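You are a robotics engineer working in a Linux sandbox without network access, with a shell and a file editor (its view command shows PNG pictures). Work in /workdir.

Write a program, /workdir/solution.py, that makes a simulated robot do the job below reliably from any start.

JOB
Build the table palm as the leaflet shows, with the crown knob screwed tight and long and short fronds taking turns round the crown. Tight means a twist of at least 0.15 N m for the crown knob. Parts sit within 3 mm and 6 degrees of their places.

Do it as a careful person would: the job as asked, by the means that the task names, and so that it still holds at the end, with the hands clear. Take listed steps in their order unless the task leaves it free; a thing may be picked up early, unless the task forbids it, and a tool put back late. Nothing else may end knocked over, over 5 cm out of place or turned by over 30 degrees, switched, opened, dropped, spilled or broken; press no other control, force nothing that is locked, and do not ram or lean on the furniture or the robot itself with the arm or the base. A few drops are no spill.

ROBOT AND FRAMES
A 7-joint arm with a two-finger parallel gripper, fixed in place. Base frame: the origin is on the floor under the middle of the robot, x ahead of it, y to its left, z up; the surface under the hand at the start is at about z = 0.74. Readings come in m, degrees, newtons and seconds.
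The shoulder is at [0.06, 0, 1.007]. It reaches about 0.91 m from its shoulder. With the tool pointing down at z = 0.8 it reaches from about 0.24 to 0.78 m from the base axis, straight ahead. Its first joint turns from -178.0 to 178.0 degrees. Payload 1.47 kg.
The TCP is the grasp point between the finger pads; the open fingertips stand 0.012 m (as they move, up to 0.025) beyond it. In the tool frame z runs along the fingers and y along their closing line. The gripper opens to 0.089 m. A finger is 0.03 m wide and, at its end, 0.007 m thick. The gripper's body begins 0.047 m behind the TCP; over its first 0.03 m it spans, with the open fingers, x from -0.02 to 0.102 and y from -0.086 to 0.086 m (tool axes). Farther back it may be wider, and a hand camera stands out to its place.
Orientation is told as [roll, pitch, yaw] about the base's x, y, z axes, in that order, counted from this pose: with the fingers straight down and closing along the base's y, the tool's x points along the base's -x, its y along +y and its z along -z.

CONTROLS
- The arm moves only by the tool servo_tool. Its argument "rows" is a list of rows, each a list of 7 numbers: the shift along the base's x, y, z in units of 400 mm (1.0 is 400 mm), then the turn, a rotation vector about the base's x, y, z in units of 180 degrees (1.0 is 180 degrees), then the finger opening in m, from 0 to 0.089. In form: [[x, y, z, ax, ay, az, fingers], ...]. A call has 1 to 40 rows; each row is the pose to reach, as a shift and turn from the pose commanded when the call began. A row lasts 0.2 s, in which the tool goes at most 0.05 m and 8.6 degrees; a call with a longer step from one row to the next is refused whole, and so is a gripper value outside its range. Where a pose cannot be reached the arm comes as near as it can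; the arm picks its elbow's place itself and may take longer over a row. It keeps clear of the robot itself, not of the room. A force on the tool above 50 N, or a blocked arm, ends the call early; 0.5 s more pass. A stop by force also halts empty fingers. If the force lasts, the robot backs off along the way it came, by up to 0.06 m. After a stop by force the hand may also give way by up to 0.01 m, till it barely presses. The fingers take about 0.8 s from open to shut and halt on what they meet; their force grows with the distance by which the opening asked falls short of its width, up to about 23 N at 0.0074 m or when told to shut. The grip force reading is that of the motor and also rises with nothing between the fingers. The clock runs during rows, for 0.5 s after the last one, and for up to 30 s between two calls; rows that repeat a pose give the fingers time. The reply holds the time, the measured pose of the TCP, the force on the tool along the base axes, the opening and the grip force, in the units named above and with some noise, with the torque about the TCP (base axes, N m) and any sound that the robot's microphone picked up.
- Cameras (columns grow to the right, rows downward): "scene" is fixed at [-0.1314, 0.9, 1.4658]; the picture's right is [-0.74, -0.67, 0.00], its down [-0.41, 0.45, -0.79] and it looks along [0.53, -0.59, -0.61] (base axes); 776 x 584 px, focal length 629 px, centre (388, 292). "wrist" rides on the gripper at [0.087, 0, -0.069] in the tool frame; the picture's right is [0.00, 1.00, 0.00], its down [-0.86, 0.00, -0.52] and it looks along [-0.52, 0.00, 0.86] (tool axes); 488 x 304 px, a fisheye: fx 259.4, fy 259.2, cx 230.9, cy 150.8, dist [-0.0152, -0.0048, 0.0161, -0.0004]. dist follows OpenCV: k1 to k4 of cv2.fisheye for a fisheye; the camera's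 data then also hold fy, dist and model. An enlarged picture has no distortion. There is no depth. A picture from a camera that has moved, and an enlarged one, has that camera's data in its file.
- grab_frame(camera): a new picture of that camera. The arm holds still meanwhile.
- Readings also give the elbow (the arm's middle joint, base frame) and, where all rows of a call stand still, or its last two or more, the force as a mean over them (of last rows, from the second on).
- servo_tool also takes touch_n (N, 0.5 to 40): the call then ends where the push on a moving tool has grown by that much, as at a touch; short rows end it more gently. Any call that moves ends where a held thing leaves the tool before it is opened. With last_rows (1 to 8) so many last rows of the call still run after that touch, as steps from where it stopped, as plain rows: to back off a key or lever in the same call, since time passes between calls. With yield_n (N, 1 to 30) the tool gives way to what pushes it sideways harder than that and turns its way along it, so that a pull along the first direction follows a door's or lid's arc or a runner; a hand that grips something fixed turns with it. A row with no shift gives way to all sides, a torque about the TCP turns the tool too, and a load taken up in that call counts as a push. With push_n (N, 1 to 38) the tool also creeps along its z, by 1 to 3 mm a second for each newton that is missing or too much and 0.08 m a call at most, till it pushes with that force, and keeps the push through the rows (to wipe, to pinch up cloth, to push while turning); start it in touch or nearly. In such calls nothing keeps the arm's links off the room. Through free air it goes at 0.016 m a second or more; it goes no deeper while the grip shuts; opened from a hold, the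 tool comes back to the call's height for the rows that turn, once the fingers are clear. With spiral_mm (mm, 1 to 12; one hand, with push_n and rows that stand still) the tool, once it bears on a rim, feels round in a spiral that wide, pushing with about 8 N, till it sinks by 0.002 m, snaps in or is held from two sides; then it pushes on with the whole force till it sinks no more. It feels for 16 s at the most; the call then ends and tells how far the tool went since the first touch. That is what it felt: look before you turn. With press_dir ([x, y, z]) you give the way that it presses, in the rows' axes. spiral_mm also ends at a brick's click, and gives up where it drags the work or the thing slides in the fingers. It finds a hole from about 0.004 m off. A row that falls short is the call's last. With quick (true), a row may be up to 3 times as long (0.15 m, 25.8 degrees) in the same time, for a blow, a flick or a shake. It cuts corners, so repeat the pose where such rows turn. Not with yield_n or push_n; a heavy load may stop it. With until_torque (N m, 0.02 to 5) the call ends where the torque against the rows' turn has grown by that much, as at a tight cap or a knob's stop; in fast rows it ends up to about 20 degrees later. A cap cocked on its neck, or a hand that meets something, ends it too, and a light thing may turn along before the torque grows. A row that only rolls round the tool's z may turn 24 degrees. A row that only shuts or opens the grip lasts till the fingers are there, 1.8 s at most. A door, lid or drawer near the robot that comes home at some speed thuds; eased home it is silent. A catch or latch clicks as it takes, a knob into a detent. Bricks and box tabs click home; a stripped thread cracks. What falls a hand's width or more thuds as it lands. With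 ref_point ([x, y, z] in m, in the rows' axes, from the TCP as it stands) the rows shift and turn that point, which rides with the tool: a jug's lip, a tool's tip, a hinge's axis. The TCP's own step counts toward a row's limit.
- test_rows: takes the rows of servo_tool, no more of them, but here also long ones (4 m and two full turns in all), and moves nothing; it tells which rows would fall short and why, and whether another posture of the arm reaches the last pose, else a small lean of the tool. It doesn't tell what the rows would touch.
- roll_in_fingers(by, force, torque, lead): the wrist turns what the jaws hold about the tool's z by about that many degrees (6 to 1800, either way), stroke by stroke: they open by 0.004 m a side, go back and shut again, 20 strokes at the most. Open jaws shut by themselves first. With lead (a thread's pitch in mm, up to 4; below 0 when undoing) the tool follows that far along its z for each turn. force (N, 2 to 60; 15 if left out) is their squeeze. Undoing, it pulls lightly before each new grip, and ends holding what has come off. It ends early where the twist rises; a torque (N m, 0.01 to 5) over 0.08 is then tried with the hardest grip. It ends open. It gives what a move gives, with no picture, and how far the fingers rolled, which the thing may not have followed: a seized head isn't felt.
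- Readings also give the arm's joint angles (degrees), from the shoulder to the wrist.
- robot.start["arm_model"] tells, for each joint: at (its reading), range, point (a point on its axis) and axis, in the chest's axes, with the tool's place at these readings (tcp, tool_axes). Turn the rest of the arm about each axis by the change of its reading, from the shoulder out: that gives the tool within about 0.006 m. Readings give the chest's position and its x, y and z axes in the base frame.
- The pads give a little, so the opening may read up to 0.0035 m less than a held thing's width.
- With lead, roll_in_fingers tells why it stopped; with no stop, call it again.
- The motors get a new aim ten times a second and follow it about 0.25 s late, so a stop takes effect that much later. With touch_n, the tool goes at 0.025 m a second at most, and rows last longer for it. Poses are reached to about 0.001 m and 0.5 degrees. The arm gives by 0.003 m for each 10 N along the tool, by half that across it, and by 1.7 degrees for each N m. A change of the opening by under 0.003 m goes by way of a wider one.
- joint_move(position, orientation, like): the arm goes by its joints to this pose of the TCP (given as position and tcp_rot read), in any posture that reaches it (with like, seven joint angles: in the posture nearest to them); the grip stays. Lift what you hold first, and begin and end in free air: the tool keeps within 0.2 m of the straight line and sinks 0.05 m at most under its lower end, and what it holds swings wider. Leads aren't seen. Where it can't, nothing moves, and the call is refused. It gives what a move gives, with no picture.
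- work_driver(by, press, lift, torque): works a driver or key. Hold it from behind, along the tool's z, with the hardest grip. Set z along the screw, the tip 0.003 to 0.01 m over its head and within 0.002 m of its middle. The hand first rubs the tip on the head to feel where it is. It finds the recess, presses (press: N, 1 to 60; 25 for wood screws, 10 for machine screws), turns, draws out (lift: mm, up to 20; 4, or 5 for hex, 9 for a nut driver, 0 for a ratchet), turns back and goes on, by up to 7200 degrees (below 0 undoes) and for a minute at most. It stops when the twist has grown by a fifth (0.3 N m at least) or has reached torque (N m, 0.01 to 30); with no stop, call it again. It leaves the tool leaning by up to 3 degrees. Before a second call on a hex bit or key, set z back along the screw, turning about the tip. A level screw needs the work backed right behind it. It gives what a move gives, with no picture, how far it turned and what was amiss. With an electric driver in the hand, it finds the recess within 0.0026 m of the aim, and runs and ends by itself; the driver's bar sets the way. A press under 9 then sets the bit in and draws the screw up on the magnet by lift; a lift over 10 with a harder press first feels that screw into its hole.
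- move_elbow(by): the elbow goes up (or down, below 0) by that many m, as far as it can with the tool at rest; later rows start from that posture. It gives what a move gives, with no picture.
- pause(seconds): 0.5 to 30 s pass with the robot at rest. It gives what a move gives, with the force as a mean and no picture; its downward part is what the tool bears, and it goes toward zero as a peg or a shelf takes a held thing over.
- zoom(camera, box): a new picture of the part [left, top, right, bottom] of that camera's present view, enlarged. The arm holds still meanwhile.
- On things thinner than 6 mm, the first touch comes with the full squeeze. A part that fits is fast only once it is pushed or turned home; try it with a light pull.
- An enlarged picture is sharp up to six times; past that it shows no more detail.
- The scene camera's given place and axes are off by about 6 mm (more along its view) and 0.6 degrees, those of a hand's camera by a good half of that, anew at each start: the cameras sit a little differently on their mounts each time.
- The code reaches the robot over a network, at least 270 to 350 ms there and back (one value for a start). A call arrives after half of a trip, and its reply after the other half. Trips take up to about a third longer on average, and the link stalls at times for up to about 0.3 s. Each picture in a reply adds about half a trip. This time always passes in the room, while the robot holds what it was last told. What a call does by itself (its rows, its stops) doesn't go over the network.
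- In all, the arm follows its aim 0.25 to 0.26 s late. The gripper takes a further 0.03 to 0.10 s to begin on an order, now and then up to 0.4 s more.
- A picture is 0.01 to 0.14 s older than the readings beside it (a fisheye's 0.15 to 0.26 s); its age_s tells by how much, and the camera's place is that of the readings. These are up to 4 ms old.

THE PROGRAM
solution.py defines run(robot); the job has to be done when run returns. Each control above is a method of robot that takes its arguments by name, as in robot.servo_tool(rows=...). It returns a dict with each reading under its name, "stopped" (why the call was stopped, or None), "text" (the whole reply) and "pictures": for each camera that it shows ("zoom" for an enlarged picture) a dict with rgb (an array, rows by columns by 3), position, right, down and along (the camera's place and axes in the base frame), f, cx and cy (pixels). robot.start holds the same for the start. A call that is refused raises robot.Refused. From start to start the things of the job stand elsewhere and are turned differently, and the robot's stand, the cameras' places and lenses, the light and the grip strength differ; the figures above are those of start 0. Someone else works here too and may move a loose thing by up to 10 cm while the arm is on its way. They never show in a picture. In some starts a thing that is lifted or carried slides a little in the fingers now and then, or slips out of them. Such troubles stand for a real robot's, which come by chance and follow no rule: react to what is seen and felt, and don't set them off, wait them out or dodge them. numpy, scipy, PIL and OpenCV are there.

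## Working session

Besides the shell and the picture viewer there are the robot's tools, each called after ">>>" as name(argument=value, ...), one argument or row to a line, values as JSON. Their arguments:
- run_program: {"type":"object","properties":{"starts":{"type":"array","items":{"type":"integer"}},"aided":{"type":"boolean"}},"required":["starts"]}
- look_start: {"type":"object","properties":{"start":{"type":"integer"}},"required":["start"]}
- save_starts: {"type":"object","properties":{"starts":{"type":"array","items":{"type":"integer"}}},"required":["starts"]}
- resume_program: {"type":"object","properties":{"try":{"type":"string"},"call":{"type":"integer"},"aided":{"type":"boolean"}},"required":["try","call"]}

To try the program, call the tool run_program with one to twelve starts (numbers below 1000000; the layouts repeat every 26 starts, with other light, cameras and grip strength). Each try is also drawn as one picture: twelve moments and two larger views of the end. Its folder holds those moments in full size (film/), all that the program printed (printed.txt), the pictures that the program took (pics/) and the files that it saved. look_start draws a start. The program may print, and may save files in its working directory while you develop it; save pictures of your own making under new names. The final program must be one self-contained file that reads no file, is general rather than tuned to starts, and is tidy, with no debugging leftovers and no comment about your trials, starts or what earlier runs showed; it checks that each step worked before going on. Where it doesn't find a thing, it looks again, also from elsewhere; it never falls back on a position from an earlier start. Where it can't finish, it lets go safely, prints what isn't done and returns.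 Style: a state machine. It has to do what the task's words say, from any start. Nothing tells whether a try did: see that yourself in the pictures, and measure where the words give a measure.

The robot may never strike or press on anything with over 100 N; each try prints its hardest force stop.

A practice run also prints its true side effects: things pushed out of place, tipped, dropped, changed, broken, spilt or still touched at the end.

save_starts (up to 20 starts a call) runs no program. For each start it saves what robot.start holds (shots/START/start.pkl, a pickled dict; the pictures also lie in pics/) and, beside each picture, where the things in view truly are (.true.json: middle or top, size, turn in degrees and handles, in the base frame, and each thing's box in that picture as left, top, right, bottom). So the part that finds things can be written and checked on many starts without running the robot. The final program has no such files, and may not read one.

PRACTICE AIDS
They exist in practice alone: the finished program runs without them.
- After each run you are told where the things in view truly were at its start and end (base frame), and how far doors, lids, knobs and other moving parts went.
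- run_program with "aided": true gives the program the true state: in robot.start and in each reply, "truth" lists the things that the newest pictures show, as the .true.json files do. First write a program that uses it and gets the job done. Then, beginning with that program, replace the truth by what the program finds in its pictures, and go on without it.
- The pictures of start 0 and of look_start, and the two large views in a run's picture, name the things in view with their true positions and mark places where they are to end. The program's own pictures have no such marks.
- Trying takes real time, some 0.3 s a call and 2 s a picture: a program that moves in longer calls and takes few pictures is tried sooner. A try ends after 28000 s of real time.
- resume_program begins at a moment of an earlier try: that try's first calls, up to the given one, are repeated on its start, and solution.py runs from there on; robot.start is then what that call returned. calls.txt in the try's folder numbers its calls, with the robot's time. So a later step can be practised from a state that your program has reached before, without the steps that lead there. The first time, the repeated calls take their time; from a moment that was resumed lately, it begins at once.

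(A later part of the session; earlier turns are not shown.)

View /workdir/pics/m.png

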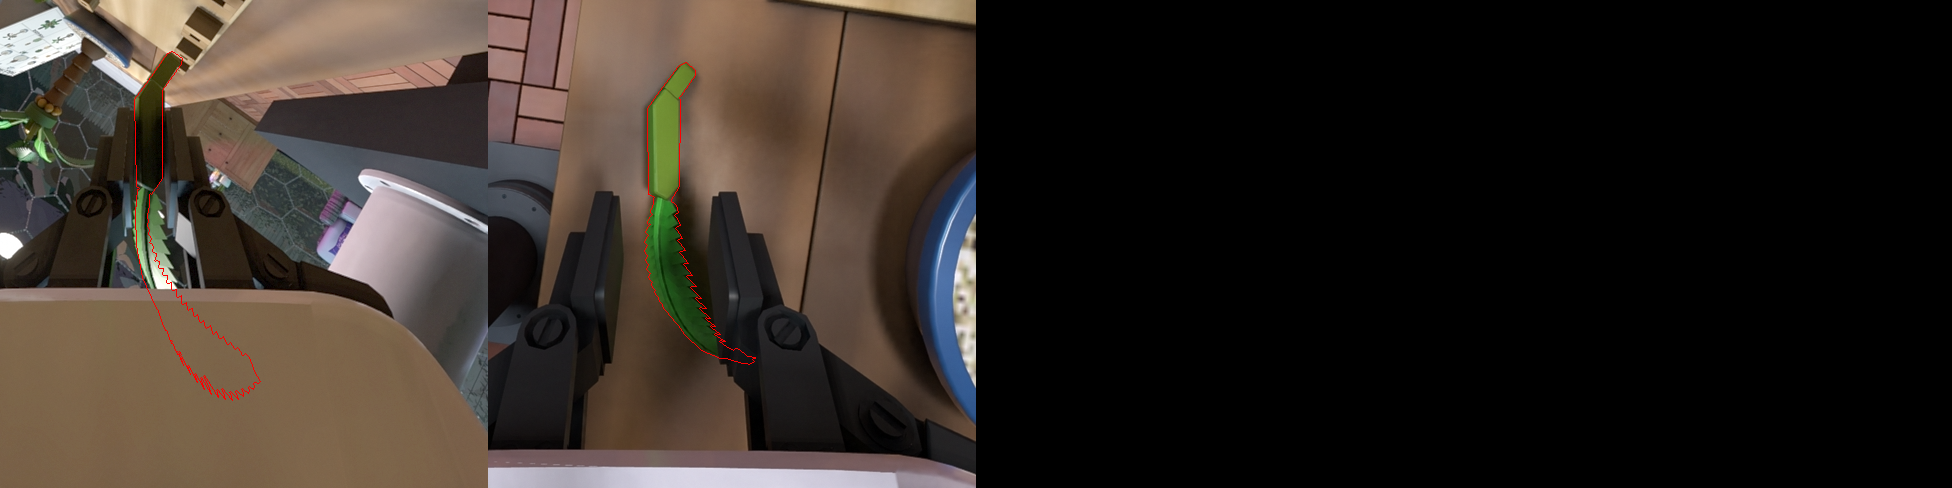

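```bash
cd /workdir && wc -l src/*.py && cat src/i_job.py
```

```text
   270 src/a_core.py
    98 src/b_view.py
   228 src/c_fit.py
   132 src/d_find.py
   469 src/e_parts.py
   130 src/f_site.py
   310 src/g_plan.py
   263 src/h_arm.py
   581 src/i_job.py
  2481 total


# ---------------------------------------------------------------- the job

class Job:
    """The state machine. Each state is a method that returns the next one, or None at the end."""
    STEPS = TRUNK + [KNOB] + [LONG] * 4 + [SHORT] * 4
    TIGHT = 0.25
    PATIENCE = 12

    def __init__(self, robot):
        self.arm = Arm(robot)
        self.site = Site(TABLE_HEIGHT, self.arm.joints_model.shoulder)
        self.calibrated, self.must_look = False, True
        self.views, self.failed_holds, self.passed_over, self.empty_places = [], [], [], []
        self.part = self.plan = self.deliver = self.in_hand = self.origin = self.doubted = None
        self.surveys = self.setbacks = 0

    def run(self):
        state = self.survey
        while state is not None:
            try:
                state = state()
            except Trouble as trouble:
                print(f"{state.__name__}: {trouble}")
                self.setbacks += 1
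                self.must_look |= isinstance(trouble, Lost)
                if state in (self.give_up, self.finish):
                    return
                state = self.recover

    # ---- getting to know the table

    def survey(self):
        """Takes pictures of the whole table, from other places each time."""
        arm, site = self.arm, self.site
        base, offset = site.shoulder * [1, 1, 0] + site.table * Z, (0, 9, -9)[self.surveys % 3]
        stops = [(azimuth, 0.36, 0.42) for azimuth in (75, 44, 11, -22, -55)]
        stops += [(azimuth, 0.66, 0.58) for azimuth in (-45, -23, -1, 21, 43, 65)]
        if arm.tool[1, 3] < 0:
            stops = stops[4::-1] + stops[:4:-1]
        self.surveys += 1
        self.views, obstacles = [], site.obstacles()
        arm.grip(WIDE_OPEN)
        for azimuth, seen, eye in stops:
            out = heading(azimuth + offset)
            tool = arm.eye_pose(base + seen * out, base + (eye + 0.004 * offset) * out + 0.47 * Z, azimuth + offset, 24)
            if arm.travel(tool, obstacles):
                self.views.append(arm.shoot(base + seen * out, 0.27))
        self.update_views()
        pot = find_pot(self.views, site.table + POT_HEIGHT)
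        if pot is None:
            raise Lost("the pot is not in sight")
        if not self.calibrated:
            site.pot = pot
            return self.calibrate
        site.move_pot(pot)
        pot = fit_pot(self.views, pot, 0.002, site.covers()[1:])
        if pot is not None:
            site.move_pot(pot)
        return self.map_table

    def update_views(self):
        for view in self.views:
            view.update()

    def calibrate(self):
        """Looks at the gravel from all round, to learn how the camera sits and how high the table is."""
        arm, site = self.arm, self.site
        centre = site.pot[:3, 3]
        balance(arm.camera, self.views, centre)
        self.update_views()
        site.leaflet = find_leaflet(self.views, site.table)
        outward, obstacles, views = azimuth_of(centre - site.shoulder), site.obstacles(), []
        for side, around, slant, distance, bearing in (
                (0, 0, 14, 0.34, 17), (0, 80, 35, 0.34, 17), (90, 90, 28, 0.34, 28), (90, 180, 25, 0.5, 17),
                (0, 180, 18, 0.42, 22), (-90, 180, 25, 0.5, 17), (-90, -90, 28, 0.34, 28), (0, -80, 35, 0.34, 17)):
            tools = (arm.eye_pose(centre, centre + far * heading(outward + around, 90 - share * slant), outward + side, bearing)
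                     for share, far in ((1, distance), (0.6, distance), (0.6, 0.36), (0.2, 0.38)))
            if any(arm.clearance(obstacles, tool) > 0.01 and arm.travel(tool, obstacles) for tool in tools):
                views.append(arm.shoot(centre, 0.09))
        for view in views:
            view.update()
        gravel = calibrate(arm.camera, views, centre)
        if gravel is None:
            raise Lost("the pictures of the gravel do not agree")
        site.pot[2, 3], site.table = gravel, gravel - POT_HEIGHT
        balance(arm.camera, views, centre)
        for view in views:
            view.update()
        pot = find_pot(views, gravel, centre - 0.15, centre + 0.15)
        pot = None if pot is None else fit_pot(views, pot)
        if pot is None:
            raise Lost("the pot's rim is not in sight")
        site.pot, self.calibrated = pot, True
        self.update_views()
        return self.map_table

    def map_table(self):
        """Finds the boards and the loose parts in the survey's pictures."""
        site, views = self.site, self.views
        site.loose, site.boards = [], []
        leaflet, rack = find_leaflet(views, site.table), find_board(views, site.table, RACK_BOARD)
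        site.leaflet = site.leaflet if leaflet is None else leaflet
        if rack is not None:
            site.set_rack(rack)
        boards = [(site.rack, RACK_BOARD), (find_board(views, site.table, PARTS_BOARD), PARTS_BOARD)]
        site.boards = [(T, size) for T, size in boards if T is not None]
        gravel = site.pot[:3, 3]
        grounds = [(WORK_AREA, site.table, False), ((gravel - 0.09, gravel + 0.09), gravel[2], True)]
        for area, ground, in_pot in grounds * any(self.missing(kind) for kind in ROUNDS):
            site.loose += find_rounds(views, site, Field(*area, 0.002), ground, site.covers()[in_pot:] + site.holder_bodies())
        for area, ground, in_pot in grounds:
            site.loose += find_fronds(views, site, Field(*area, 0.004), ground, site.covers()[in_pot:])
        if rack is not None:
            site.set_rack(site.rack)
        if self.doubted is not None and self.missing(self.doubted.kind) <= sum(
                part.kind is self.doubted.kind and part.is_sure for part in site.loose):
            site.built.remove(self.doubted)
        self.doubted = None
        site.loose = [part for part in site.loose if part.is_sure or self.missing(part.kind) > sum(
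            other.kind is part.kind and self.trust(other) > self.trust(part) for other in site.loose)]
        self.passed_over, self.must_look = [], False
        return self.measure_crown if any(part.kind is KNOB for part in site.built) else self.choose

    def missing(self, kind):
        """How many parts of this kind are not known to be built in."""
        return self.STEPS.count(kind) - sum(part.kind is kind and part is not self.doubted for part in self.site.built)

    def trust(self, part):
        """Less for a part at a place where a close look has shown none before."""
        return part.quality - sum(np.linalg.norm(part.middle - place) < 0.03 for place in self.empty_places)

    def measure_crown(self):
        """Finds how the crown stands and is turned, once the knob holds it."""
        arm, site = self.arm, self.site
        crown, obstacles, views = site.crown(), site.obstacles(), []
        for _ in range(3):
            views.append(arm.look(apply(crown.pose, CROWN.height * Z), 0.05, obstacles, 0.24, 14, views))
        site.move_crown(guess_crown(views, site))
        T = fit_crown(views, site)
        if T is None:
            raise Lost("the crown's slots are not in sight")
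        site.move_crown(T)
        return self.choose

    # ---- picking a part up

    def choose(self):
        """Takes the next step of the leaflet and a part for it, the handiest first."""
        site = self.site
        if len(site.built) == len(self.STEPS):
            return self.finish
        kind = self.STEPS[len(site.built)]
        parts = [part for part in site.loose if self.passed_over.count(part) < 2]
        parts = [part for part in parts if part.kind is kind] or [
            part for part in parts if {part.kind, kind} <= set(ROUNDS) and part.kind.tints is kind.tints and not part.inspected]
        if not parts:
            raise Lost(f"no {kind.name} is in sight and in reach")
        self.part = min(parts, key=lambda part: np.linalg.norm(part.middle - self.arm.tool[:3, 3]) - 3 * part.pose[2, 2]
                        - (site.holder_of(part) is not None) + 10 * self.passed_over.count(part) - 7 * min(self.trust(part), 0.9))
        return self.inspect

    def inspect(self):
        """Looks closely at the part and plans what to do with it."""
        arm, site, part = self.arm, self.site, self.part
        obstacles, self.views = site.obstacles(), []
        for _ in range(2):
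            self.views.append(arm.look(part.middle, self.span(part), obstacles, 0.28, 25, self.views))
        self.empty_places.append(part.middle)
        if isinstance(part.kind, Round):
            found = identify(self.views, site, part.middle, 0.012, site.covers(part), range(15, 180, 15))
            if found is None:
                raise Lost(f"the {part.kind.name} is not where it was")
            part.kind, part.pose, part.inspected = found.kind, found.pose, True
        self.refine(self.views)
        self.empty_places.pop()
        if part.kind is not self.STEPS[len(site.built)]:
            return self.choose
        for plan, self.deliver in self.ways(Planner(arm, site, part, self.failed_holds)):
            self.plan = plan()
            if self.plan is not None:
                return self.inspect_holder if self.deliver == self.park else self.pick
        self.passed_over.append(part)
        return self.choose

    def ways(self, planner):
        """What can be done with the part, the most direct first: how to plan it and the state that does it.

        A part that only needs more room waits till the others of its kind have had their turn.
        """
        part, arm, site = self.part, self.arm, self.site
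        detours = [] if part.moved else [(planner.to_move, self.set_down)]
        if isinstance(part.kind, Round):
            way = (planner.to_screw, self.screw) if part.kind is KNOB else (planner.to_thread, self.thread)
            turning = Planner(arm, site, part, self.failed_holds, holds=turning_holds(part.kind)).to_stand, self.set_down
            way, detours = (way, detours + [turning]) if part.tilt < 30 else (turning, [])
        else:
            twisting = Planner(arm, site, part, self.failed_holds, levelling(part))
            detours += [(twisting.to_park, self.park), (twisting.to_move, self.set_down)]
            if part.pose[2, 2] < -0.3:
                way = planner.to_turn_over, self.turn_over
            elif abs(part.pose[2, 1]) > 0.7:
                way = planner.to_park, self.park
            else:
                way, detours = (planner.to_plant, self.plant), [(planner.to_park, self.park)] + detours
        waits = part not in self.passed_over and sum(other.kind is part.kind for other in site.loose) > 1
        return [way] if waits else [way] + detours

    def inspect_holder(self):
        """Finds the holder that the frond is to stand in, as the rack is light and may have shifted."""
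        arm, site, views = self.arm, self.site, []
        holder = site.holder_of(Part(self.part.kind, self.plan.goal))
        for _ in range(2):
            views.append(arm.look(holder[:3, 3], 0.04, site.obstacles(), 0.24, 16, views))
        found = fit_holder(views, holder, site)
        if found is None:
            raise Lost("the holder is not where it was")
        site.move_rack(found[:3, 3] - holder[:3, 3])
        self.plan.goal = shifted(self.plan.goal, found[:3, 3] - holder[:3, 3])
        return self.pick

    @staticmethod
    def span(part):
        return part.kind.reach + 0.022

    def refine(self, views):
        found = refit(views, self.part, self.site)
        if found is None:
            raise Lost(f"the {self.part.kind.name} is not where it was")
        self.part.pose = found.pose

    def pick(self):
        """Checks once more that the part is still there, and grips it."""
        arm, site, part, plan, hold = self.arm, self.site, self.part, self.plan, self.plan.hold
        grasp = plan.twist @ hold.grasp
        self.failed_holds.append(part.pose @ grasp)
        arm.opening = plan.opening
        if not arm.travel(backed(part.pose @ grasp, Planner.APPROACH), site.obstacles()):
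            raise Trouble(f"there is no way to the {part.kind.name}")
        view = arm.shoot(part.middle, self.span(part))
        if not still_there(view, part, site):
            raise Lost(f"the {part.kind.name} has been moved")
        self.refine(self.views + [view])
        tool = part.pose @ grasp
        arm.line(backed(tool, 0.04))
        if arm.line(tool, step=0.005, touch_n=4) and gap(arm.tool, tool)[0] > 0.002:
            arm.line(backed(tool, Planner.APPROACH))
            raise Trouble(f"the fingers met something before the {part.kind.name}")
        arm.settle(tool)
        self.in_hand = inverse(arm.tool) @ part.pose @ plan.twist
        self.in_hand[1, 3] = inverse(hold.grasp)[1, 3]
        arm.grip(0.0)
        if not -0.004 < arm.width - hold.width < 0.007 or arm.width < 0.004:
            arm.grip(plan.opening)
            arm.line(backed(tool, Planner.APPROACH))
            raise Lost(f"the fingers have no proper hold of the {part.kind.name}")
        site.loose.remove(part)
        arm.load, self.origin = apply(self.in_hand, part.kind.cloud), part.pose
        return self.lift

    def lift(self):
        """Lifts the part. A frond in a holder is set straight first, and put back if the rack comes along."""
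        arm, part = self.arm, self.part
        stands = isinstance(part.kind, Frond) and (part.tilt < 9 or self.site.holder_of(part) is not None)
        if stands:
            held = arm.tool @ self.in_hand
            arm.line(self.tool_for(upright(held, apply(held, -Frond.TAB / 2 * Z) + Frond.TAB / 2 * Z)))
        else:
            arm.line(shifted(arm.aim, 0.004 * Z + Planner(arm, self.site, part).way_up(arm.tool, arm.width)), step=0.008)
        low = arm.aim.copy()
        arm.line(shifted(low, 0.024 * Z), step=0.006)
        if stands and arm.weight() > 0.7:
            arm.line(low, step=0.004)
            self.let_go(RELEASE, -Planner.APPROACH * low[:3, 2])
            raise Lost("the frond sticks in its holder")
        arm.line(shifted(arm.aim, 0.025 * Z))
        return self.deliver

    # ---- carrying and letting go

    def tool_for(self, goal):
        return goal @ inverse(self.in_hand)

    def carry(self, *goals):
        """Carries the load to the first of these poses that the arm finds a way to."""
        obstacles = self.site.obstacles()
        if not any(self.arm.travel(self.tool_for(goal), obstacles) for goal in goals):
            raise Trouble(f"there is no way to where the {self.part.kind.name} is to go")

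    def carry_low(self):
        """Brings the load near to the pot before it is raised, so that it has not far to fall."""
        arm, site = self.arm, self.site
        away, obstacles = (arm.aim[:3, 3] - site.pot[:3, 3]) * [1, 1, 0], site.obstacles()
        for distance, rise in itertools.product(np.arange(0.16, np.linalg.norm(away) - 0.05, 0.02), (0, 0.02)):
            tool = pose(self.tool_for(self.plan.goal)[:3, :3], arm.aim[:3, 3] - away + distance * unit(away) + rise * Z)
            points = apply(tool, arm.outline())
            if ((points[:, 2] > site.canopy(points)).all() and arm.joints_model.is_easy(tool)
                    and all(arm.clearance(obstacles, shifted(tool, height * Z)) > 0.02 for height in (0, 0.08, 0.16))):
                arm.travel(tool, obstacles)
                return

    def load_bodies(self):
        return self.part.kind.bodies(self.arm.tool @ self.in_hand)

    def check_load(self):
        """Looks how the part really sits in the fingers."""
        arm = self.arm
        held = Part(self.part.kind, arm.tool @ self.in_hand)
        view = arm.shoot(held.middle, self.span(held))
        self.in_hand = inverse(arm.tool) @ fit_in_hand(view, held, self.site)
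        arm.load = apply(self.in_hand, held.kind.cloud)

    def check_pot(self):
        """Makes sure that the pot still stands where it did, and takes its place afresh."""
        arm, site = self.arm, self.site
        view = arm.shoot(site.pot[:3, 3], 0.09)
        pot = fit_pot([view], site.pot, covers=self.load_bodies() + site.covers()[1:])
        if pot is None:
            raise Lost("the pot is not where it was")
        site.move_pot(pot)

    def press_down(self, tool, touch):
        """Lowers the load towards this pose of the tool till it bears on something."""
        arm = self.arm
        for _ in range(6):
            height = arm.tool[2, 3]
            if not arm.line(tool, step=0.004, touch_n=touch) or height - arm.tool[2, 3] < 0.001:
                break

    def lower_onto(self, goal, depth, entered, touch, play):
        """Lowers the load from the goal by the depth, trying where the opening most likely is. Returns how far it went.

        It has entered where it goes deeper than was to be expected of a miss, or than it did elsewhere.
        play tells how far off it may be and still enter; a push from the side tells which way it is off.
        """
        arm, start, tries = self.arm, self.tool_for(goal), []
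        offsets = 0.0003 * grid(range(-20, 21), range(-20, 21), [0]).reshape(41, 41, 3)
        belief = (1 + (np.linalg.norm(offsets, axis=2) / 0.002) ** 2) ** -2.5

        def probe(offset):
            height = max(0.012, 0.004 - min(tries, default=[0])[0]) * Z
            if tries:
                arm.line(shifted(arm.aim, (start[2, 3] - arm.aim[2, 3]) * Z + height), step=0.008)
            arm.line(shifted(start, offset + height))
            arm.settle(shifted(start, offset + height))
            self.press_down(shifted(start, offset - depth * Z), touch)
            return start[2, 3] - arm.tool[2, 3]

        for count in range(18):
            offset = offsets.reshape(-1, 3)[cv2.GaussianBlur(belief, (0, 0), play / 0.0006).argmax()]
            tries.append((probe(offset), count, offset))
            if max(tries)[0] > np.clip(min(tries)[0] + entered + 0.002, -0.005, entered):
                return tries[-1][0] if max(tries)[1] == count else probe(max(tries)[2])
            arm.command("pause", seconds=0.8)
            beside, push = offsets - (arm.tool[:3, 3] - start[:3, 3]) * [1, 1, 0], arm.force * [1, 1, 0]
            belief *= 1 - 0.95 * np.exp(-(np.linalg.norm(beside, axis=2) / play) ** 4)
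            if np.linalg.norm(push) > 0.8:
                belief *= 1 + 5 * np.exp(-(np.linalg.norm(beside - 1.2 * play * unit(push), axis=2) / play) ** 2)
        arm.line(shifted(arm.aim, 0.03 * Z))
        raise Lost(f"the {self.part.kind.name} does not go in")

    def let_go(self, spare, away):
        """Opens the fingers and draws the hand away. The part keeps the pose in which it was held."""
        arm = self.arm
        self.part.pose, arm.load = arm.tool @ self.in_hand, None
        arm.grip(arm.width + spare)
        arm.line(shifted(arm.aim, 0.02 * unit(away)), step=0.01)
        arm.line(shifted(arm.aim, away - 0.02 * unit(away)))

    def build_in(self, T):
        """Counts the part as built in. Till it is seen there, it counts only if it is not found on the table."""
        self.part.pose, self.doubted = T, self.part
        self.site.built.append(self.part)

    def confirm(self, seen):
        if not seen:
            raise Lost(f"the {self.part.kind.name} is not seen in its place")
        self.failed_holds, self.passed_over, self.setbacks, self.doubted = [], [], 0, None

    # ---- the steps of the leaflet

    def hold_over_rod(self):
        """Brings the part over the rod and returns the pose in which it stands upright on the rod's tip."""
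        self.carry_low()
        self.carry(shifted(self.plan.goal, 0.025 * Z))
        self.check_pot()
        self.check_load()
        return upright(self.arm.tool @ self.in_hand, self.site.pot[:3, 3] + Site.ROD_LENGTH * Z)

    def thread(self):
        """Leads a part of the trunk down the rod, as far as the hand has room."""
        arm, site = self.arm, self.site
        goal, obstacles = self.hold_over_rod(), site.obstacles()
        depth = next((depth for depth in np.arange(goal[2, 3] - site.seat(), 0, -0.002)
                      if obstacles.hand(shifted(self.tool_for(goal), -depth * Z), arm.width) > 0.005), 0.03)
        self.lower_onto(goal, depth, Site.STUD_LENGTH + 0.006, touch=6, play=0.002)
        self.let_go(0.014, (depth + 0.045) * Z)
        self.build_in(upright(self.part.pose, [*site.pot[:2, 3], site.seat()]))
        return self.check_trunk

    def check_trunk(self):
        """Sees that the part has come to rest on the one before."""
        arm, site, part = self.arm, self.site, self.part
        views, seen = [], False
        while not seen and len(views) < 3:
            views.append(arm.look(part.middle, 0.11, site.obstacles(), 0.28, 16, views))
            pot = fit_pot(views[-1:], site.pot, covers=site.covers()[1:])
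            if pot is not None:
                site.move_pot(pot)
                seen = on_trunk(views[-1], part)
        self.confirm(seen)
        return self.choose

    def screw(self):
        """Sets the knob on the stud."""
        if self.lower_onto(self.hold_over_rod(), 0.014, 0.002, touch=3, play=0.0009) > 0.012:
            self.arm.line(shifted(self.arm.aim, 0.04 * Z))
            raise Lost("the knob has met no stud")
        self.part.pose, self.arm.load = self.arm.tool @ self.in_hand, None
        return self.tighten

    def tighten(self):
        arm, site = self.arm, self.site
        for _ in range(6):
            if "twist" in (arm.command("roll_in_fingers", by=900, force=20, torque=self.TIGHT, lead=1)["stopped"] or ""):
                break
        else:
            raise Trouble("the knob does not come tight")
        arm.opening = arm.width
        arm.grip(KNOB.width + 0.02)
        arm.line(shifted(arm.aim, 0.07 * Z))
        self.build_in(pose(None, [*site.pot[:2, 3], site.seat()]))
        return self.check_knob

    def check_knob(self):
        """Sees that the knob has gone down onto the crown."""
        arm, site, knob = self.arm, self.site, self.part
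        views = [arm.look(knob.middle, 0.04, site.obstacles(), 0.24, 50)]
        T, overlap, _ = fit_outline(views, KNOB, knob.pose, SHIFT, (0.002, 0.001, 0.0005), brassiness, (), np.array([3, 3, 0.02]))
        self.confirm(overlap > 0.7 and abs(T[2, 3] - knob.pose[2, 3]) < 0.0042)
        return self.measure_crown

    def push_home(self, goal, force):
        """Sets the tab of the frond in the hand into a slot. Where it binds, it may turn in the fingers."""
        arm = self.arm
        if self.site.obstacles().hand(self.tool_for(goal), arm.width + RELEASE) < -0.002:
            raise Trouble("the frond sits so in the fingers that they have no room")
        if self.lower_onto(shifted(goal, Frond.TAB * Z), Frond.TAB + 0.007, 0.005, touch=3, play=0.0012) > Frond.TAB + 0.005:
            arm.line(shifted(arm.aim, 0.04 * Z))
            raise Lost("the tab has met no slot")
        beyond = shifted(arm.aim, (self.tool_for(goal)[2, 3] - arm.aim[2, 3] - 0.006) * Z)
        self.press_down(beyond, force)
        if arm.tool[2, 3] - self.tool_for(goal)[2, 3] > 0.003:
            arm.ease_grip()
            self.press_down(beyond, force / 2)
        self.let_go(RELEASE, -Planner.APPROACH * arm.aim[:3, 2])

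    def plant(self):
        """Pushes a frond into its slot in the crown, after a look from beside it that the palm is still there."""
        arm, site, goal = self.arm, self.site, self.plan.goal
        points = apply(self.tool_for(goal), arm.outline())
        above = (site.canopy(points) - points[:, 2]).max() + 0.005
        aside = goal[:3, 1] * np.sign(goal[:3, 1] @ (site.shoulder - goal[:3, 3]))
        inward = unit((site.shoulder - goal[:3, 3]) * [1, 1, 0])
        self.carry(*(shifted(goal, shift + height * Z) for height in (above, 0.075)
                     for shift in (0.08 * aside, 0.05 * (aside + inward), 0.03 * aside)))
        if not palm_still_there(arm.shoot(site.crown().middle, 0.09), site, self.load_bodies()):
            raise Lost("the palm is not where it was")
        self.carry(*(shifted(goal, height * Z) for height in (above, 0.075, 0.05)))
        self.check_load()
        self.push_home(goal, 10)
        self.build_in(goal @ Frond.SAG)
        return self.check_frond

    def check_frond(self):
        """Sees that the frond stands home in its slot, and takes it again if it stands there otherwise."""
        arm, site, frond = self.arm, self.site, self.part
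        obstacles, views = site.obstacles(), []
        for _ in range(2):
            views.append(arm.look(apply(frond.pose, 0.03 * X), 0.1, obstacles, 0.26, 25, views))
        T = fit_crown(views, site)
        if T is not None:
            site.move_crown(T)
        found = fit_frond(views, frond, site, site.covers(frond), (0.003, 0.0015, 0.0007))
        distance, angle = gap(found.pose, frond.pose)
        if found.quality > 0.6 and (distance > 0.0023 or angle > 3.5):
            site.built.remove(frond)
            site.loose.append(found)
            self.doubted = None
            raise Trouble(f"the {frond.kind.name} is not home in its slot")
        self.confirm(found.quality > 0.6)
        return self.choose

    # ---- bringing a part to where it can be used

    def leave_loose(self):
        """Counts the part among the loose ones again. Too many such detours end the job."""
        self.site.loose.append(self.part)
        self.setbacks += 1
        if self.setbacks > self.PATIENCE:
            return self.give_up
        return self.survey if self.must_look else self.inspect

    def park(self):
        """Stands a frond in an empty holder."""
        self.carry(shifted(self.plan.goal, 0.05 * Z))
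        self.check_load()
        self.push_home(self.plan.goal, 5)
        self.part.pose = self.plan.goal
        return self.leave_loose

    def set_down(self):
        arm, tool = self.arm, self.tool_for(self.plan.goal)
        self.carry(shifted(self.plan.goal, 0.04 * Z))
        arm.line(shifted(tool, 0.012 * Z))
        self.press_down(shifted(tool, -(Planner.DROP + 0.004) * Z), touch=2)
        self.let_go(0.012, -Planner.APPROACH * arm.aim[:3, 2])
        self.part.moved = True
        return self.leave_loose

    def turn_over(self):
        """Stands a frond on the tip of its blade and lets it swing in a light grip till it lies on its belly."""
        arm, kind, hold, goal = self.arm, self.part.kind, self.plan.hold, self.plan.goal
        self.carry(*(shifted(goal, height * Z) for height in (0.04, 0.06, 0.025)))
        arm.line(shifted(goal @ hold.grasp, 0.014 * Z))
        arm.ease_grip()
        self.press_down(shifted(goal @ hold.grasp, -0.003 * Z), touch=2)
        shares, higher = np.linspace(0, 1, 25), (arm.tool[2, 3] - (goal @ hold.grasp)[2, 3]) * Z
        path = laying_down(kind, hold, goal, shares, press=0.002)
        arm.follow([shifted(tool, (1 - share) * higher) for tool, share in zip(path, shares)])
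        self.let_go(0.012, Planner.APPROACH * Z)
        self.part.pose = on_tip(kind, apply(goal, kind.tip) * [1, 1, 0] + apply(goal, kind.blade_cloud)[:, 2].min() * Z,
                                azimuth_of(goal[:3, 1]) - 90, kind.belly_pitch)
        return self.leave_loose

    # ---- when something has gone wrong, and the end

    def recover(self):
        """Puts back what the hand holds, or elsewhere if that has failed, then goes on from the survey or the next part."""
        arm, site = self.arm, self.site
        self.must_look |= self.doubted is not None
        if self.setbacks > self.PATIENCE + (0 if arm.load is None else 2):
            return self.give_up
        if arm.load is None:
            return self.survey if self.must_look else self.choose
        origin, self.origin = self.origin, None
        if origin is not None and origin[2, 3] < site.table + 0.1:
            holder = site.holder_of(self.part)
            if holder is None:
                self.plan.goal = origin
                return self.set_down
            self.plan.goal = upright(origin, apply(origin, -Frond.TAB / 2 * Z) + Frond.TAB / 2 * Z)
            return self.park
        self.part.pose = arm.tool @ self.in_hand
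        plan = Planner(arm, site, self.part).to_move([(0, self.plan.opening, self.plan.hold.as_held(self.in_hand))])
        if plan is None:
            raise Trouble(f"there is no place for the {self.part.kind.name}")
        self.plan = plan
        return self.set_down

    def finish(self):
        """Takes the hand well clear of the palm."""
        arm, site = self.arm, self.site
        side = azimuth_of(site.pot[:3, 3] - site.shoulder)
        side -= 45 * np.sign(side)
        arm.travel(pose(frame(-Z, heading(side)), site.shoulder * [1, 1, 0] + 0.38 * heading(side) + (site.table + 0.38) * Z),
                   site.obstacles())
        return None

    def give_up(self):
        left = self.STEPS[len(self.site.built):]
        print("Not done:", ", ".join(kind.name for kind in left))
        if self.arm.load is not None:
            self.press_down(shifted(self.arm.aim, (self.site.table - self.arm.aim[2, 3]) * Z), touch=3)
            self.let_go(0.012, 0.06 * Z)
        return None if self.site.pot is None else self.finish


def run(robot):
    Job(robot).run()
```

```bash
cd /workdir && cat src/h_arm.py src/f_site.py
```

```text
# ---------------------------------------------------------------- moving and looking

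class Arm:
    """Moves the robot, keeps track of its commanded pose and takes its pictures."""
    ROW_SHIFT, ROW_TURN = 0.045, 8.2

    def __init__(self, robot):
        self.robot = robot
        self.joints_model = Kinematics(robot.start)
        self.lens = robot.start["pictures"]["wrist"]
        self.camera = CameraSetup()
        self.read(robot.start)
        self.aim = self.tool.copy()
        self.opening = WIDE_OPEN
        self.load = None

    def read(self, reply):
        self.reply = reply
        self.tool = pose(Rotation.from_euler("xyz", reply["tcp_rot"], degrees=True).as_matrix() @ TOOL_DOWN,
                         reply["position"])
        self.joints = np.array(reply["joint angles"], float)
        self.width = reply["opening"]
        self.force = np.array(reply.get("mean force", reply["wrist_force"]), float)
        return reply

    def command(self, name, **arguments):
        """Calls a control that moves the tool in its own way."""
        try:
            self.read(getattr(self.robot, name)(**arguments))
        except self.robot.Refused as refusal:
            raise Trouble(f"{name} was refused: {refusal}")
        self.aim = self.tool.copy()
        if self.load is not None and (self.width < 0.003 or "held thing left" in (self.reply["stopped"] or "")):
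            self.load = None
            raise Lost("the part has slipped out of the fingers")
        return self.reply

    def follow(self, poses, opening=None, **options):
        """Runs the tool through the poses, a row each. Returns why it stopped early, or None."""
        if opening is not None:
            self.opening = float(np.clip(opening, 0, WIDE_OPEN))
        for first in range(0, len(poses), 40):
            part = poses[first:first + 40]
            rows = [[*((T[:3, 3] - self.aim[:3, 3]) / 0.4), *(rotvec_of(T[:3, :3] @ self.aim[:3, :3].T) / 180),
                     self.opening] for T in part]
            stopped = self.command("servo_tool", rows=np.round(rows, 6).tolist(), **options)["stopped"]
            if stopped:
                return stopped
            distance, angle = gap(self.tool, part[-1])
            if "push_n" in options or "yield_n" in options or distance > 0.008 or angle > 4:
                continue
            if np.linalg.norm(self.force) > 2.5:
                self.aim = part[-1].copy()
            elif distance < 0.0016 and angle < 0.8:
                self.aim = blend(part[-1], self.tool, 0.3)
        return None

    def line(self, goal, step=ROW_SHIFT, rest=0, **options):
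        """A straight move. Returns why it stopped early, or None."""
        distance, angle = gap(self.aim, goal)
        count = int(max(distance / step, angle / self.ROW_TURN)) + 1
        return self.follow([blend(self.aim, goal, (i + 1) / count) for i in range(count)] + [goal] * rest, **options)

    def settle(self, goal):
        for _ in range(2):
            distance, angle = gap(self.tool, goal)
            if distance < 0.0006 and angle < 0.35:
                break
            self.line(goal, rest=1)

    def grip(self, opening):
        self.follow([self.aim] * 2, opening)

    def ease_grip(self):
        """Holds on so lightly that the load can turn between the pads."""
        self.grip(self.width - 0.0022)

    def weight(self):
        """What the hand bears."""
        self.command("pause", seconds=1.5)
        return -self.force[2]

    def outline(self):
        """Points of the hand and its load, in the tool frame."""
        corners = hand_corners(self.width).reshape(-1, 3)
        return corners if self.load is None else np.vstack([corners, self.load])

    def clearance(self, obstacles, tool, joints=None):
        """The least distance of the hand, its load and the arm from the obstacles."""
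        clear = obstacles.hand(tool, self.width)
        if self.load is not None:
            clear = min(clear, obstacles.cloud(apply(tool, self.load)))
        if joints is not None:
            clear = min(clear, obstacles.cloud(self.joints_model.links(joints), obstacles.LINK_RADIUS))
        return clear

    def raised(self, tool, joints, height):
        """Joints that lift the tool to this height, drawing it in where the reach ends."""
        if tool[2, 3] >= height:
            return joints
        inward = unit((self.joints_model.shoulder - tool[:3, 3]) * [1, 1, 0])
        for draw in (0, 0.04, 0.09, 0.15):
            found = self.joints_model.solve(shifted(tool, Z * (height - tool[2, 3]) + inward * draw), joints)
            if found is not None:
                return found
        return None

    def rows_along(self, corners):
        """Joints and poses along straight lines in joint space, as far apart as rows may be."""
        path, last = [], self.aim
        for a, b in zip(corners, corners[1:]):
            done = 0.0
            while done < 1 and np.abs(b - a).max() > 1e-6:
                share = min(1 - done, 14 / np.abs(b - a).max())
                while True:
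                    joints = a + (done + share) * (b - a)
                    tool = self.joints_model.forward(joints)[0]
                    distance, angle = gap(last, tool)
                    excess = max(distance / self.ROW_SHIFT, angle / self.ROW_TURN)
                    if excess <= 1:
                        break
                    share *= 0.97 / excess
                path.append((joints, tool))
                done, last = done + share + 1e-9, tool
        return path

    def ways(self, now, goal, posture, obstacles):
        """Ways to the goal as corners in joint space: first those high enough even if things were moved, the low ones first."""
        def is_high(joints):
            points = apply(self.joints_model.forward(joints)[0], self.outline())
            return (points[:, 2] > obstacles.canopy(points)).all()

        wariness = (False,) if gap(self.aim, goal)[0] < 0.05 else (True, False)
        for aside, wary in itertools.product((0, 0.04, 0.09), wariness):
            tools = [shifted(T, aside * obstacles.way_out(T[:3, 3])) for T in (self.aim, goal)]
            low = [self.joints_model.solve(T, joints) for T, joints in zip(tools, (now, posture))]
            for height in (0, 0.82, 0.85, 0.89, 0.94, 1.0, 1.04, 1.08, 1.13, 1.2, 1.27):
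                high = [None if joints is None else self.raised(T, joints, height) for T, joints in zip(tools, low)]
                if any(joints is None for joints in high):
                    continue
                half = np.mean(high, 0)
                half = self.raised(self.joints_model.forward(half)[0], half, height - 0.01)
                if half is not None and (not wary or all(map(is_high, np.linspace(high, half, 5).reshape(-1, 7)))):
                    yield [now, low[0], high[0], half, high[1], low[1], posture]

    def route(self, goal, posture, obstacles):
        """The first way to the goal that keeps well clear of the obstacles, else the one with most room, else None."""
        now = self.joints_model.solve(self.aim, self.joints)
        ends = [(T, self.clearance(obstacles, T)) for T in (self.aim, goal)]

        def room(joints, tool):
            need = min([0.025] + [clear - 0.002 + 0.15 * gap(T, tool)[0] for T, clear in ends])
            return 1 + (self.clearance(obstacles, tool, joints) - need) / max(need, 0.005)

        best, most = None, 0.2
        for corners in self.ways(self.joints if now is None else now, goal, posture, obstacles):
            path = self.rows_along(corners)
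            halves = [((a[0] + b[0]) / 2, blend(a[1], b[1], 0.5)) for a, b in zip(path, path[1:])]
            least = np.inf
            for point in path + halves:
                least = min(least, room(*point))
                if least <= most:
                    break
            else:
                best, most = [tool for _, tool in path] + [goal], least
            if most >= 1:
                break
        return best

    def travel(self, goal, obstacles):
        """Goes to the goal round the obstacles. Returns False where it finds no way."""
        posture = self.joints_model.posture(goal)
        if posture is None:
            return False
        for attempt in range(3):
            path = self.route(goal, posture, obstacles)
            if path is None:
                return False
            stopped = self.follow(path)
            if not stopped and 0.003 < gap(self.tool, goal)[0] < 0.015:
                self.follow([self.aim])
                self.line(goal, rest=1)
            distance, angle = gap(self.tool, goal)
            if distance < 0.004 and angle < 2:
                return True
            if stopped and np.linalg.norm(self.force) > 8:
                self.line(shifted(self.aim, 0.03 * unit(self.force)))
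                raise Trouble("the hand met something on its way")
            if attempt < 2:
                self.change_posture(attempt)
        return False

    def change_posture(self, thoroughly):
        """Frees an arm that has run into the end of a joint."""
        posture = self.joints_model.posture(self.tool)
        if thoroughly and posture is not None and self.tool[2, 3] > 1.1:
            angles = Rotation.from_matrix(self.tool[:3, :3] @ TOOL_DOWN).as_euler("xyz", degrees=True)
            self.command("joint_move", position=self.tool[:3, 3].tolist(), orientation=angles.tolist(),
                         like=posture.tolist())
        else:
            self.command("move_elbow", by=0.15)

    def pixel(self, tool, target):
        """Where the target lies in the fisheye picture, and how far away."""
        ray = apply(inverse(tool @ CAMERA), target)
        off_axis = np.arctan2(np.hypot(*ray[:2]), ray[2])
        return self.lens["f"] * off_axis * unit(ray[:2]) + [self.lens["cx"], self.lens["cy"]], np.linalg.norm(ray)

    def shoot(self, target, radius):
        """An enlarged wrist picture of a ball round the target."""
        self.follow([self.aim])
        centre, distance = self.pixel(self.tool, target)
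        size = np.array(self.lens["rgb"].shape[1::-1])
        half = max(self.lens["f"] * np.arctan2(radius, distance), 30)
        centre = np.clip(centre, [half, 12], size - [half, 12])
        reach = np.minimum(half, np.minimum(centre, size - centre))
        try:
            reply = self.robot.zoom(camera="wrist", box=np.r_[centre - reach, centre + reach].round().astype(int).tolist())
        except self.robot.Refused as refusal:
            raise Trouble(f"zoom was refused: {refusal}")
        return View(reply["pictures"]["zoom"], self.camera, self.tool, self.width)

    def eye_pose(self, target, eye, side, bearing=17.0):
        """The tool pose with the camera at the eye, on this side of the hand, and the target clear of the fingers."""
        out, ray = heading(side), target - eye
        pitch = np.degrees(np.arctan2(ray @ out, -ray[2])) + bearing
        rotation = frame(heading(side, pitch - 90), out)
        return pose(rotation, eye - rotation @ CAMERA[:3, 3])

    def look(self, target, radius, obstacles, distance=0.28, slant=20, apart=()):
        """Goes to the nearest pose with a free view of the target and takes a picture.

        The line of sight leans by about the slant and differs from those of the views in apart.
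        """
        own = hand_corners(self.width)[:12].reshape(-1, 3)
        own = unit((own if self.load is None else np.vstack([own, self.load])) - CAMERA[:3, 3])
        size = np.array(self.lens["rgb"].shape[1::-1])
        outward = azimuth_of(target - self.joints_model.shoulder)
        sides = [azimuth_of(self.aim[:3, 0])] + [outward + turn for turn in range(-135, 136, 45)]
        options = []
        for around, (further, lean) in itertools.product(range(0, 360, 30), ((0, 1), (0.1, 1), (0.04, 1.6), (0.06, 0.5))):
            direction = heading(outward + around, 90 - slant * lean)
            spread = min([angle_between(direction, view.eye - target) for view in apart] + [90])
            eye = target + (distance + further) * direction
            cost = 60 * obstacles.hides(eye, target, radius / 2) + 30 * further + 5 * abs(lean - 1) + max(1.6 * slant - spread, 0)
            for side, bearing in itertools.product(sides, (17, 28)):
                tool = self.eye_pose(target, eye, side, bearing)
                spot, _ = self.pixel(tool, target)
                ray = unit(apply(inverse(tool), target) - CAMERA[:3, 3])
                free = np.arccos((own @ ray).max()) * (distance + further) / radius
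                if (spot > 25).all() and (spot < size - 25).all():
                    shift, turn = gap(self.aim, tool)
                    options.append((cost + max(shift / 0.06, turn / 11) + abs(wrap(side - outward)) / 40
                                    + 60 * max(0.8 - free, 0), tool))
        tools = (tool for _, tool in sorted(options, key=lambda option: option[0])
                 if all(self.clearance(obstacles, shifted(tool, rise * Z)) > 0.025 for rise in (0, 0.05, 0.1, 0.15))
                 and self.joints_model.is_easy(tool))
        for tool in itertools.islice(tools, 8):
            if self.travel(tool, obstacles):
                return self.shoot(target, radius)
        raise Trouble("no place to look from")


# ---------------------------------------------------------------- what stands on the table

class Site:
    """All that is known of the table and the things on it."""
    ROD_RADIUS, ROD_LENGTH, STUD_LENGTH = 0.005, 0.184, 0.013

    def __init__(self, table, shoulder):
        self.table, self.shoulder = table, shoulder
        self.pot = self.leaflet = self.rack = None
        self.boards, self.loose, self.built = [], [], []

    def floor(self, points):
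        """The height of what lies under each point: the table, a board or the gravel."""
        heights = np.full(len(points), self.table)
        for T, size in self.boards:
            heights[(np.abs(apply(inverse(T), points)[:, :2]) < np.array(size) / 2).all(1)] = T[2, 3]
        heights[np.linalg.norm(points[:, :2] - self.pot[:2, 3], axis=1) < GRAVEL_RADIUS] = self.pot[2, 3]
        return heights

    def inside(self, points):
        """How far each point lies within the part of the table that the boards, the pot and the leaflet mark out."""
        marks = [apply(T, box(*size, 0, 0)) for T, size in self.boards] + [apply(self.pot, circle(POT_RADIUS))]
        if self.leaflet is not None:
            marks.append(apply(self.leaflet, box(0, SHEET_WIDTH, 0, 0)))
        sides = ConvexHull(np.vstack(marks)[:, :2]).equations
        return -(points[:, :2] @ sides[:, :2].T + sides[:, 2]).max(1)

    def holders(self):
        return [] if self.rack is None else [self.rack @ pose(None, place) for place in HOLDERS]

    def holder_of(self, frond):
        return next((holder for holder in self.holders()
                     if gap(holder, frond.pose)[0] < 0.009 and frond.pose[2, 2] > 0.95), None)

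    def pot_bodies(self):
        return [apply(self.pot, lathed((60, -38), (76, -4), (76, 0))),
                apply(self.pot, lathed((5, 0), (5, 1000 * self.ROD_LENGTH)))]

    def leaflet_bodies(self):
        if self.leaflet is None:
            return []
        front = sheet_points((0, SHEET_LENGTH), (-SHEET_WIDTH / 2, SHEET_WIDTH / 2))
        return [apply(self.leaflet, np.vstack([front, front * [1.4, 1, 0]]))]

    def holder_bodies(self):
        return [apply(holder, box(*HOLDER_SIZE, -HOLDER_HEIGHT, 0)) for holder in self.holders()]

    def move_pot(self, T):
        for part in self.built:
            part.pose = shifted(part.pose, T[:3, 3] - self.pot[:3, 3])
        self.pot = T

    def set_rack(self, T):
        """Of the two ways round, takes the one with more fronds in the holders, else the one nearer to the last."""
        def fit(candidate):
            self.rack = candidate
            return sum(self.holder_of(part) is not None for part in self.loose if part.kind in (LONG, SHORT)), candidate[:3, 0] @ last

        last = X if self.rack is None else self.rack[:3, 0]
        self.rack = max(T, T @ pose(spin(180 * Z)), key=fit)

    def move_rack(self, by):
        self.rack[:3, 3] += by

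    def move_crown(self, T):
        """The pot and all that is built go along with the crown."""
        move = T @ inverse(self.crown().pose)
        self.pot = move @ self.pot
        for part in self.built:
            part.pose = move @ part.pose

    def seat(self):
        """The height at which the next part of the trunk comes to rest."""
        return self.pot[2, 3] + sum(part.kind.height for part in self.built if part.kind in TRUNK)

    def planted(self):
        return [part for part in self.built if isinstance(part.kind, Frond)]

    def crown(self):
        return next(part for part in self.built if part.kind is CROWN)

    def slots(self):
        return [self.crown().pose @ slot for slot in SLOTS]

    def free_slots(self, kind):
        """The empty slots that this kind of frond may take, long and short taking turns."""
        slots = self.slots()
        taken = {min(range(8), key=lambda k: gap(slots[k], frond.pose)[0]): frond.kind for frond in self.planted()}
        return [slot for k, slot in enumerate(slots)
                if k not in taken and all((k - j) % 2 == (other is not kind) for j, other in taken.items())]

    def canopy(self, points):
        """Heights that are safe even if someone has moved the pot or a part."""
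        heights = np.full(len(points), self.table + (0.04 if self.loose else 0.115))
        tops = [(part.middle, 0.1 + part.kind.reach, apply(part.pose, part.kind.points)[:, 2].max()) for part in self.loose]
        if self.pot is not None:
            tops.append((self.pot[:3, 3], 0.25 if self.planted() else 0.135,
                         max([self.pot[2, 3] + self.ROD_LENGTH] + [part.cloud[:, 2].max() for part in self.built])))
        for middle, radius, top in tops:
            heights = np.maximum(heights, (top + 0.008) * (np.linalg.norm(points[:, :2] - middle[:2], axis=1) < radius))
        return heights

    def obstacles(self, without=None):
        column = np.vstack([circle(0.07, z, 24) for z in np.arange(0.75, 1.11, 0.02)]) + self.shoulder * [1, 1, 0]
        clouds = [(column, 0.01)]
        if self.pot is None:
            return Obstacles(clouds, lambda points: self.table + 0.235, self.canopy)
        bowl = np.vstack([circle(r, 0, 80) for r in np.arange(POT_RADIUS, 0, -0.008)] + [circle(0.07, -0.018, 80)])
        clouds += [(apply(self.pot, bowl), 0.002),
                   (apply(self.pot, grid([0], [0], np.arange(0, self.ROD_LENGTH, 0.004))), self.ROD_RADIUS)]
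        if self.leaflet is not None:
            sheet = sheet_points(np.linspace(0, SHEET_LENGTH, 20), np.linspace(-SHEET_WIDTH / 2, SHEET_WIDTH / 2, 28))
            clouds.append((apply(self.leaflet, np.vstack([sheet, sheet[::3] * [1.4, 1, 0]])), 0.012))
        for T, (length, width) in self.boards:
            rim = grid(np.linspace(-0.5, 0.5, 61), np.linspace(-0.5, 0.5, 61), [0])
            clouds.append((apply(T, rim[np.abs(rim).max(1) == 0.5] * [length, width, 0] - 0.003 * Z), 0.001))
        block = grid(*(np.linspace(-side / 2, side / 2, 6) for side in HOLDER_SIZE), (0, -0.008))
        clouds += [(apply(holder, block), 0.0) for holder in self.holders()]
        clouds += [(part.cloud, 0.0) for part in self.loose + self.built if part is not without]
        return Obstacles(clouds, self.floor, self.canopy)

    def covers(self, part=None):
        """Bodies that may hide this part, or be taken for it."""
        in_pot = part in self.loose and self.floor(part.middle[None])[0] == self.pot[2, 3]
        return self.pot_bodies()[int(in_pot):] + self.leaflet_bodies() + [
            body for other in self.loose + self.built
            if other is not part and (part is None or np.linalg.norm(other.middle - part.middle) < 0.25)
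            for body in other.bodies]
```

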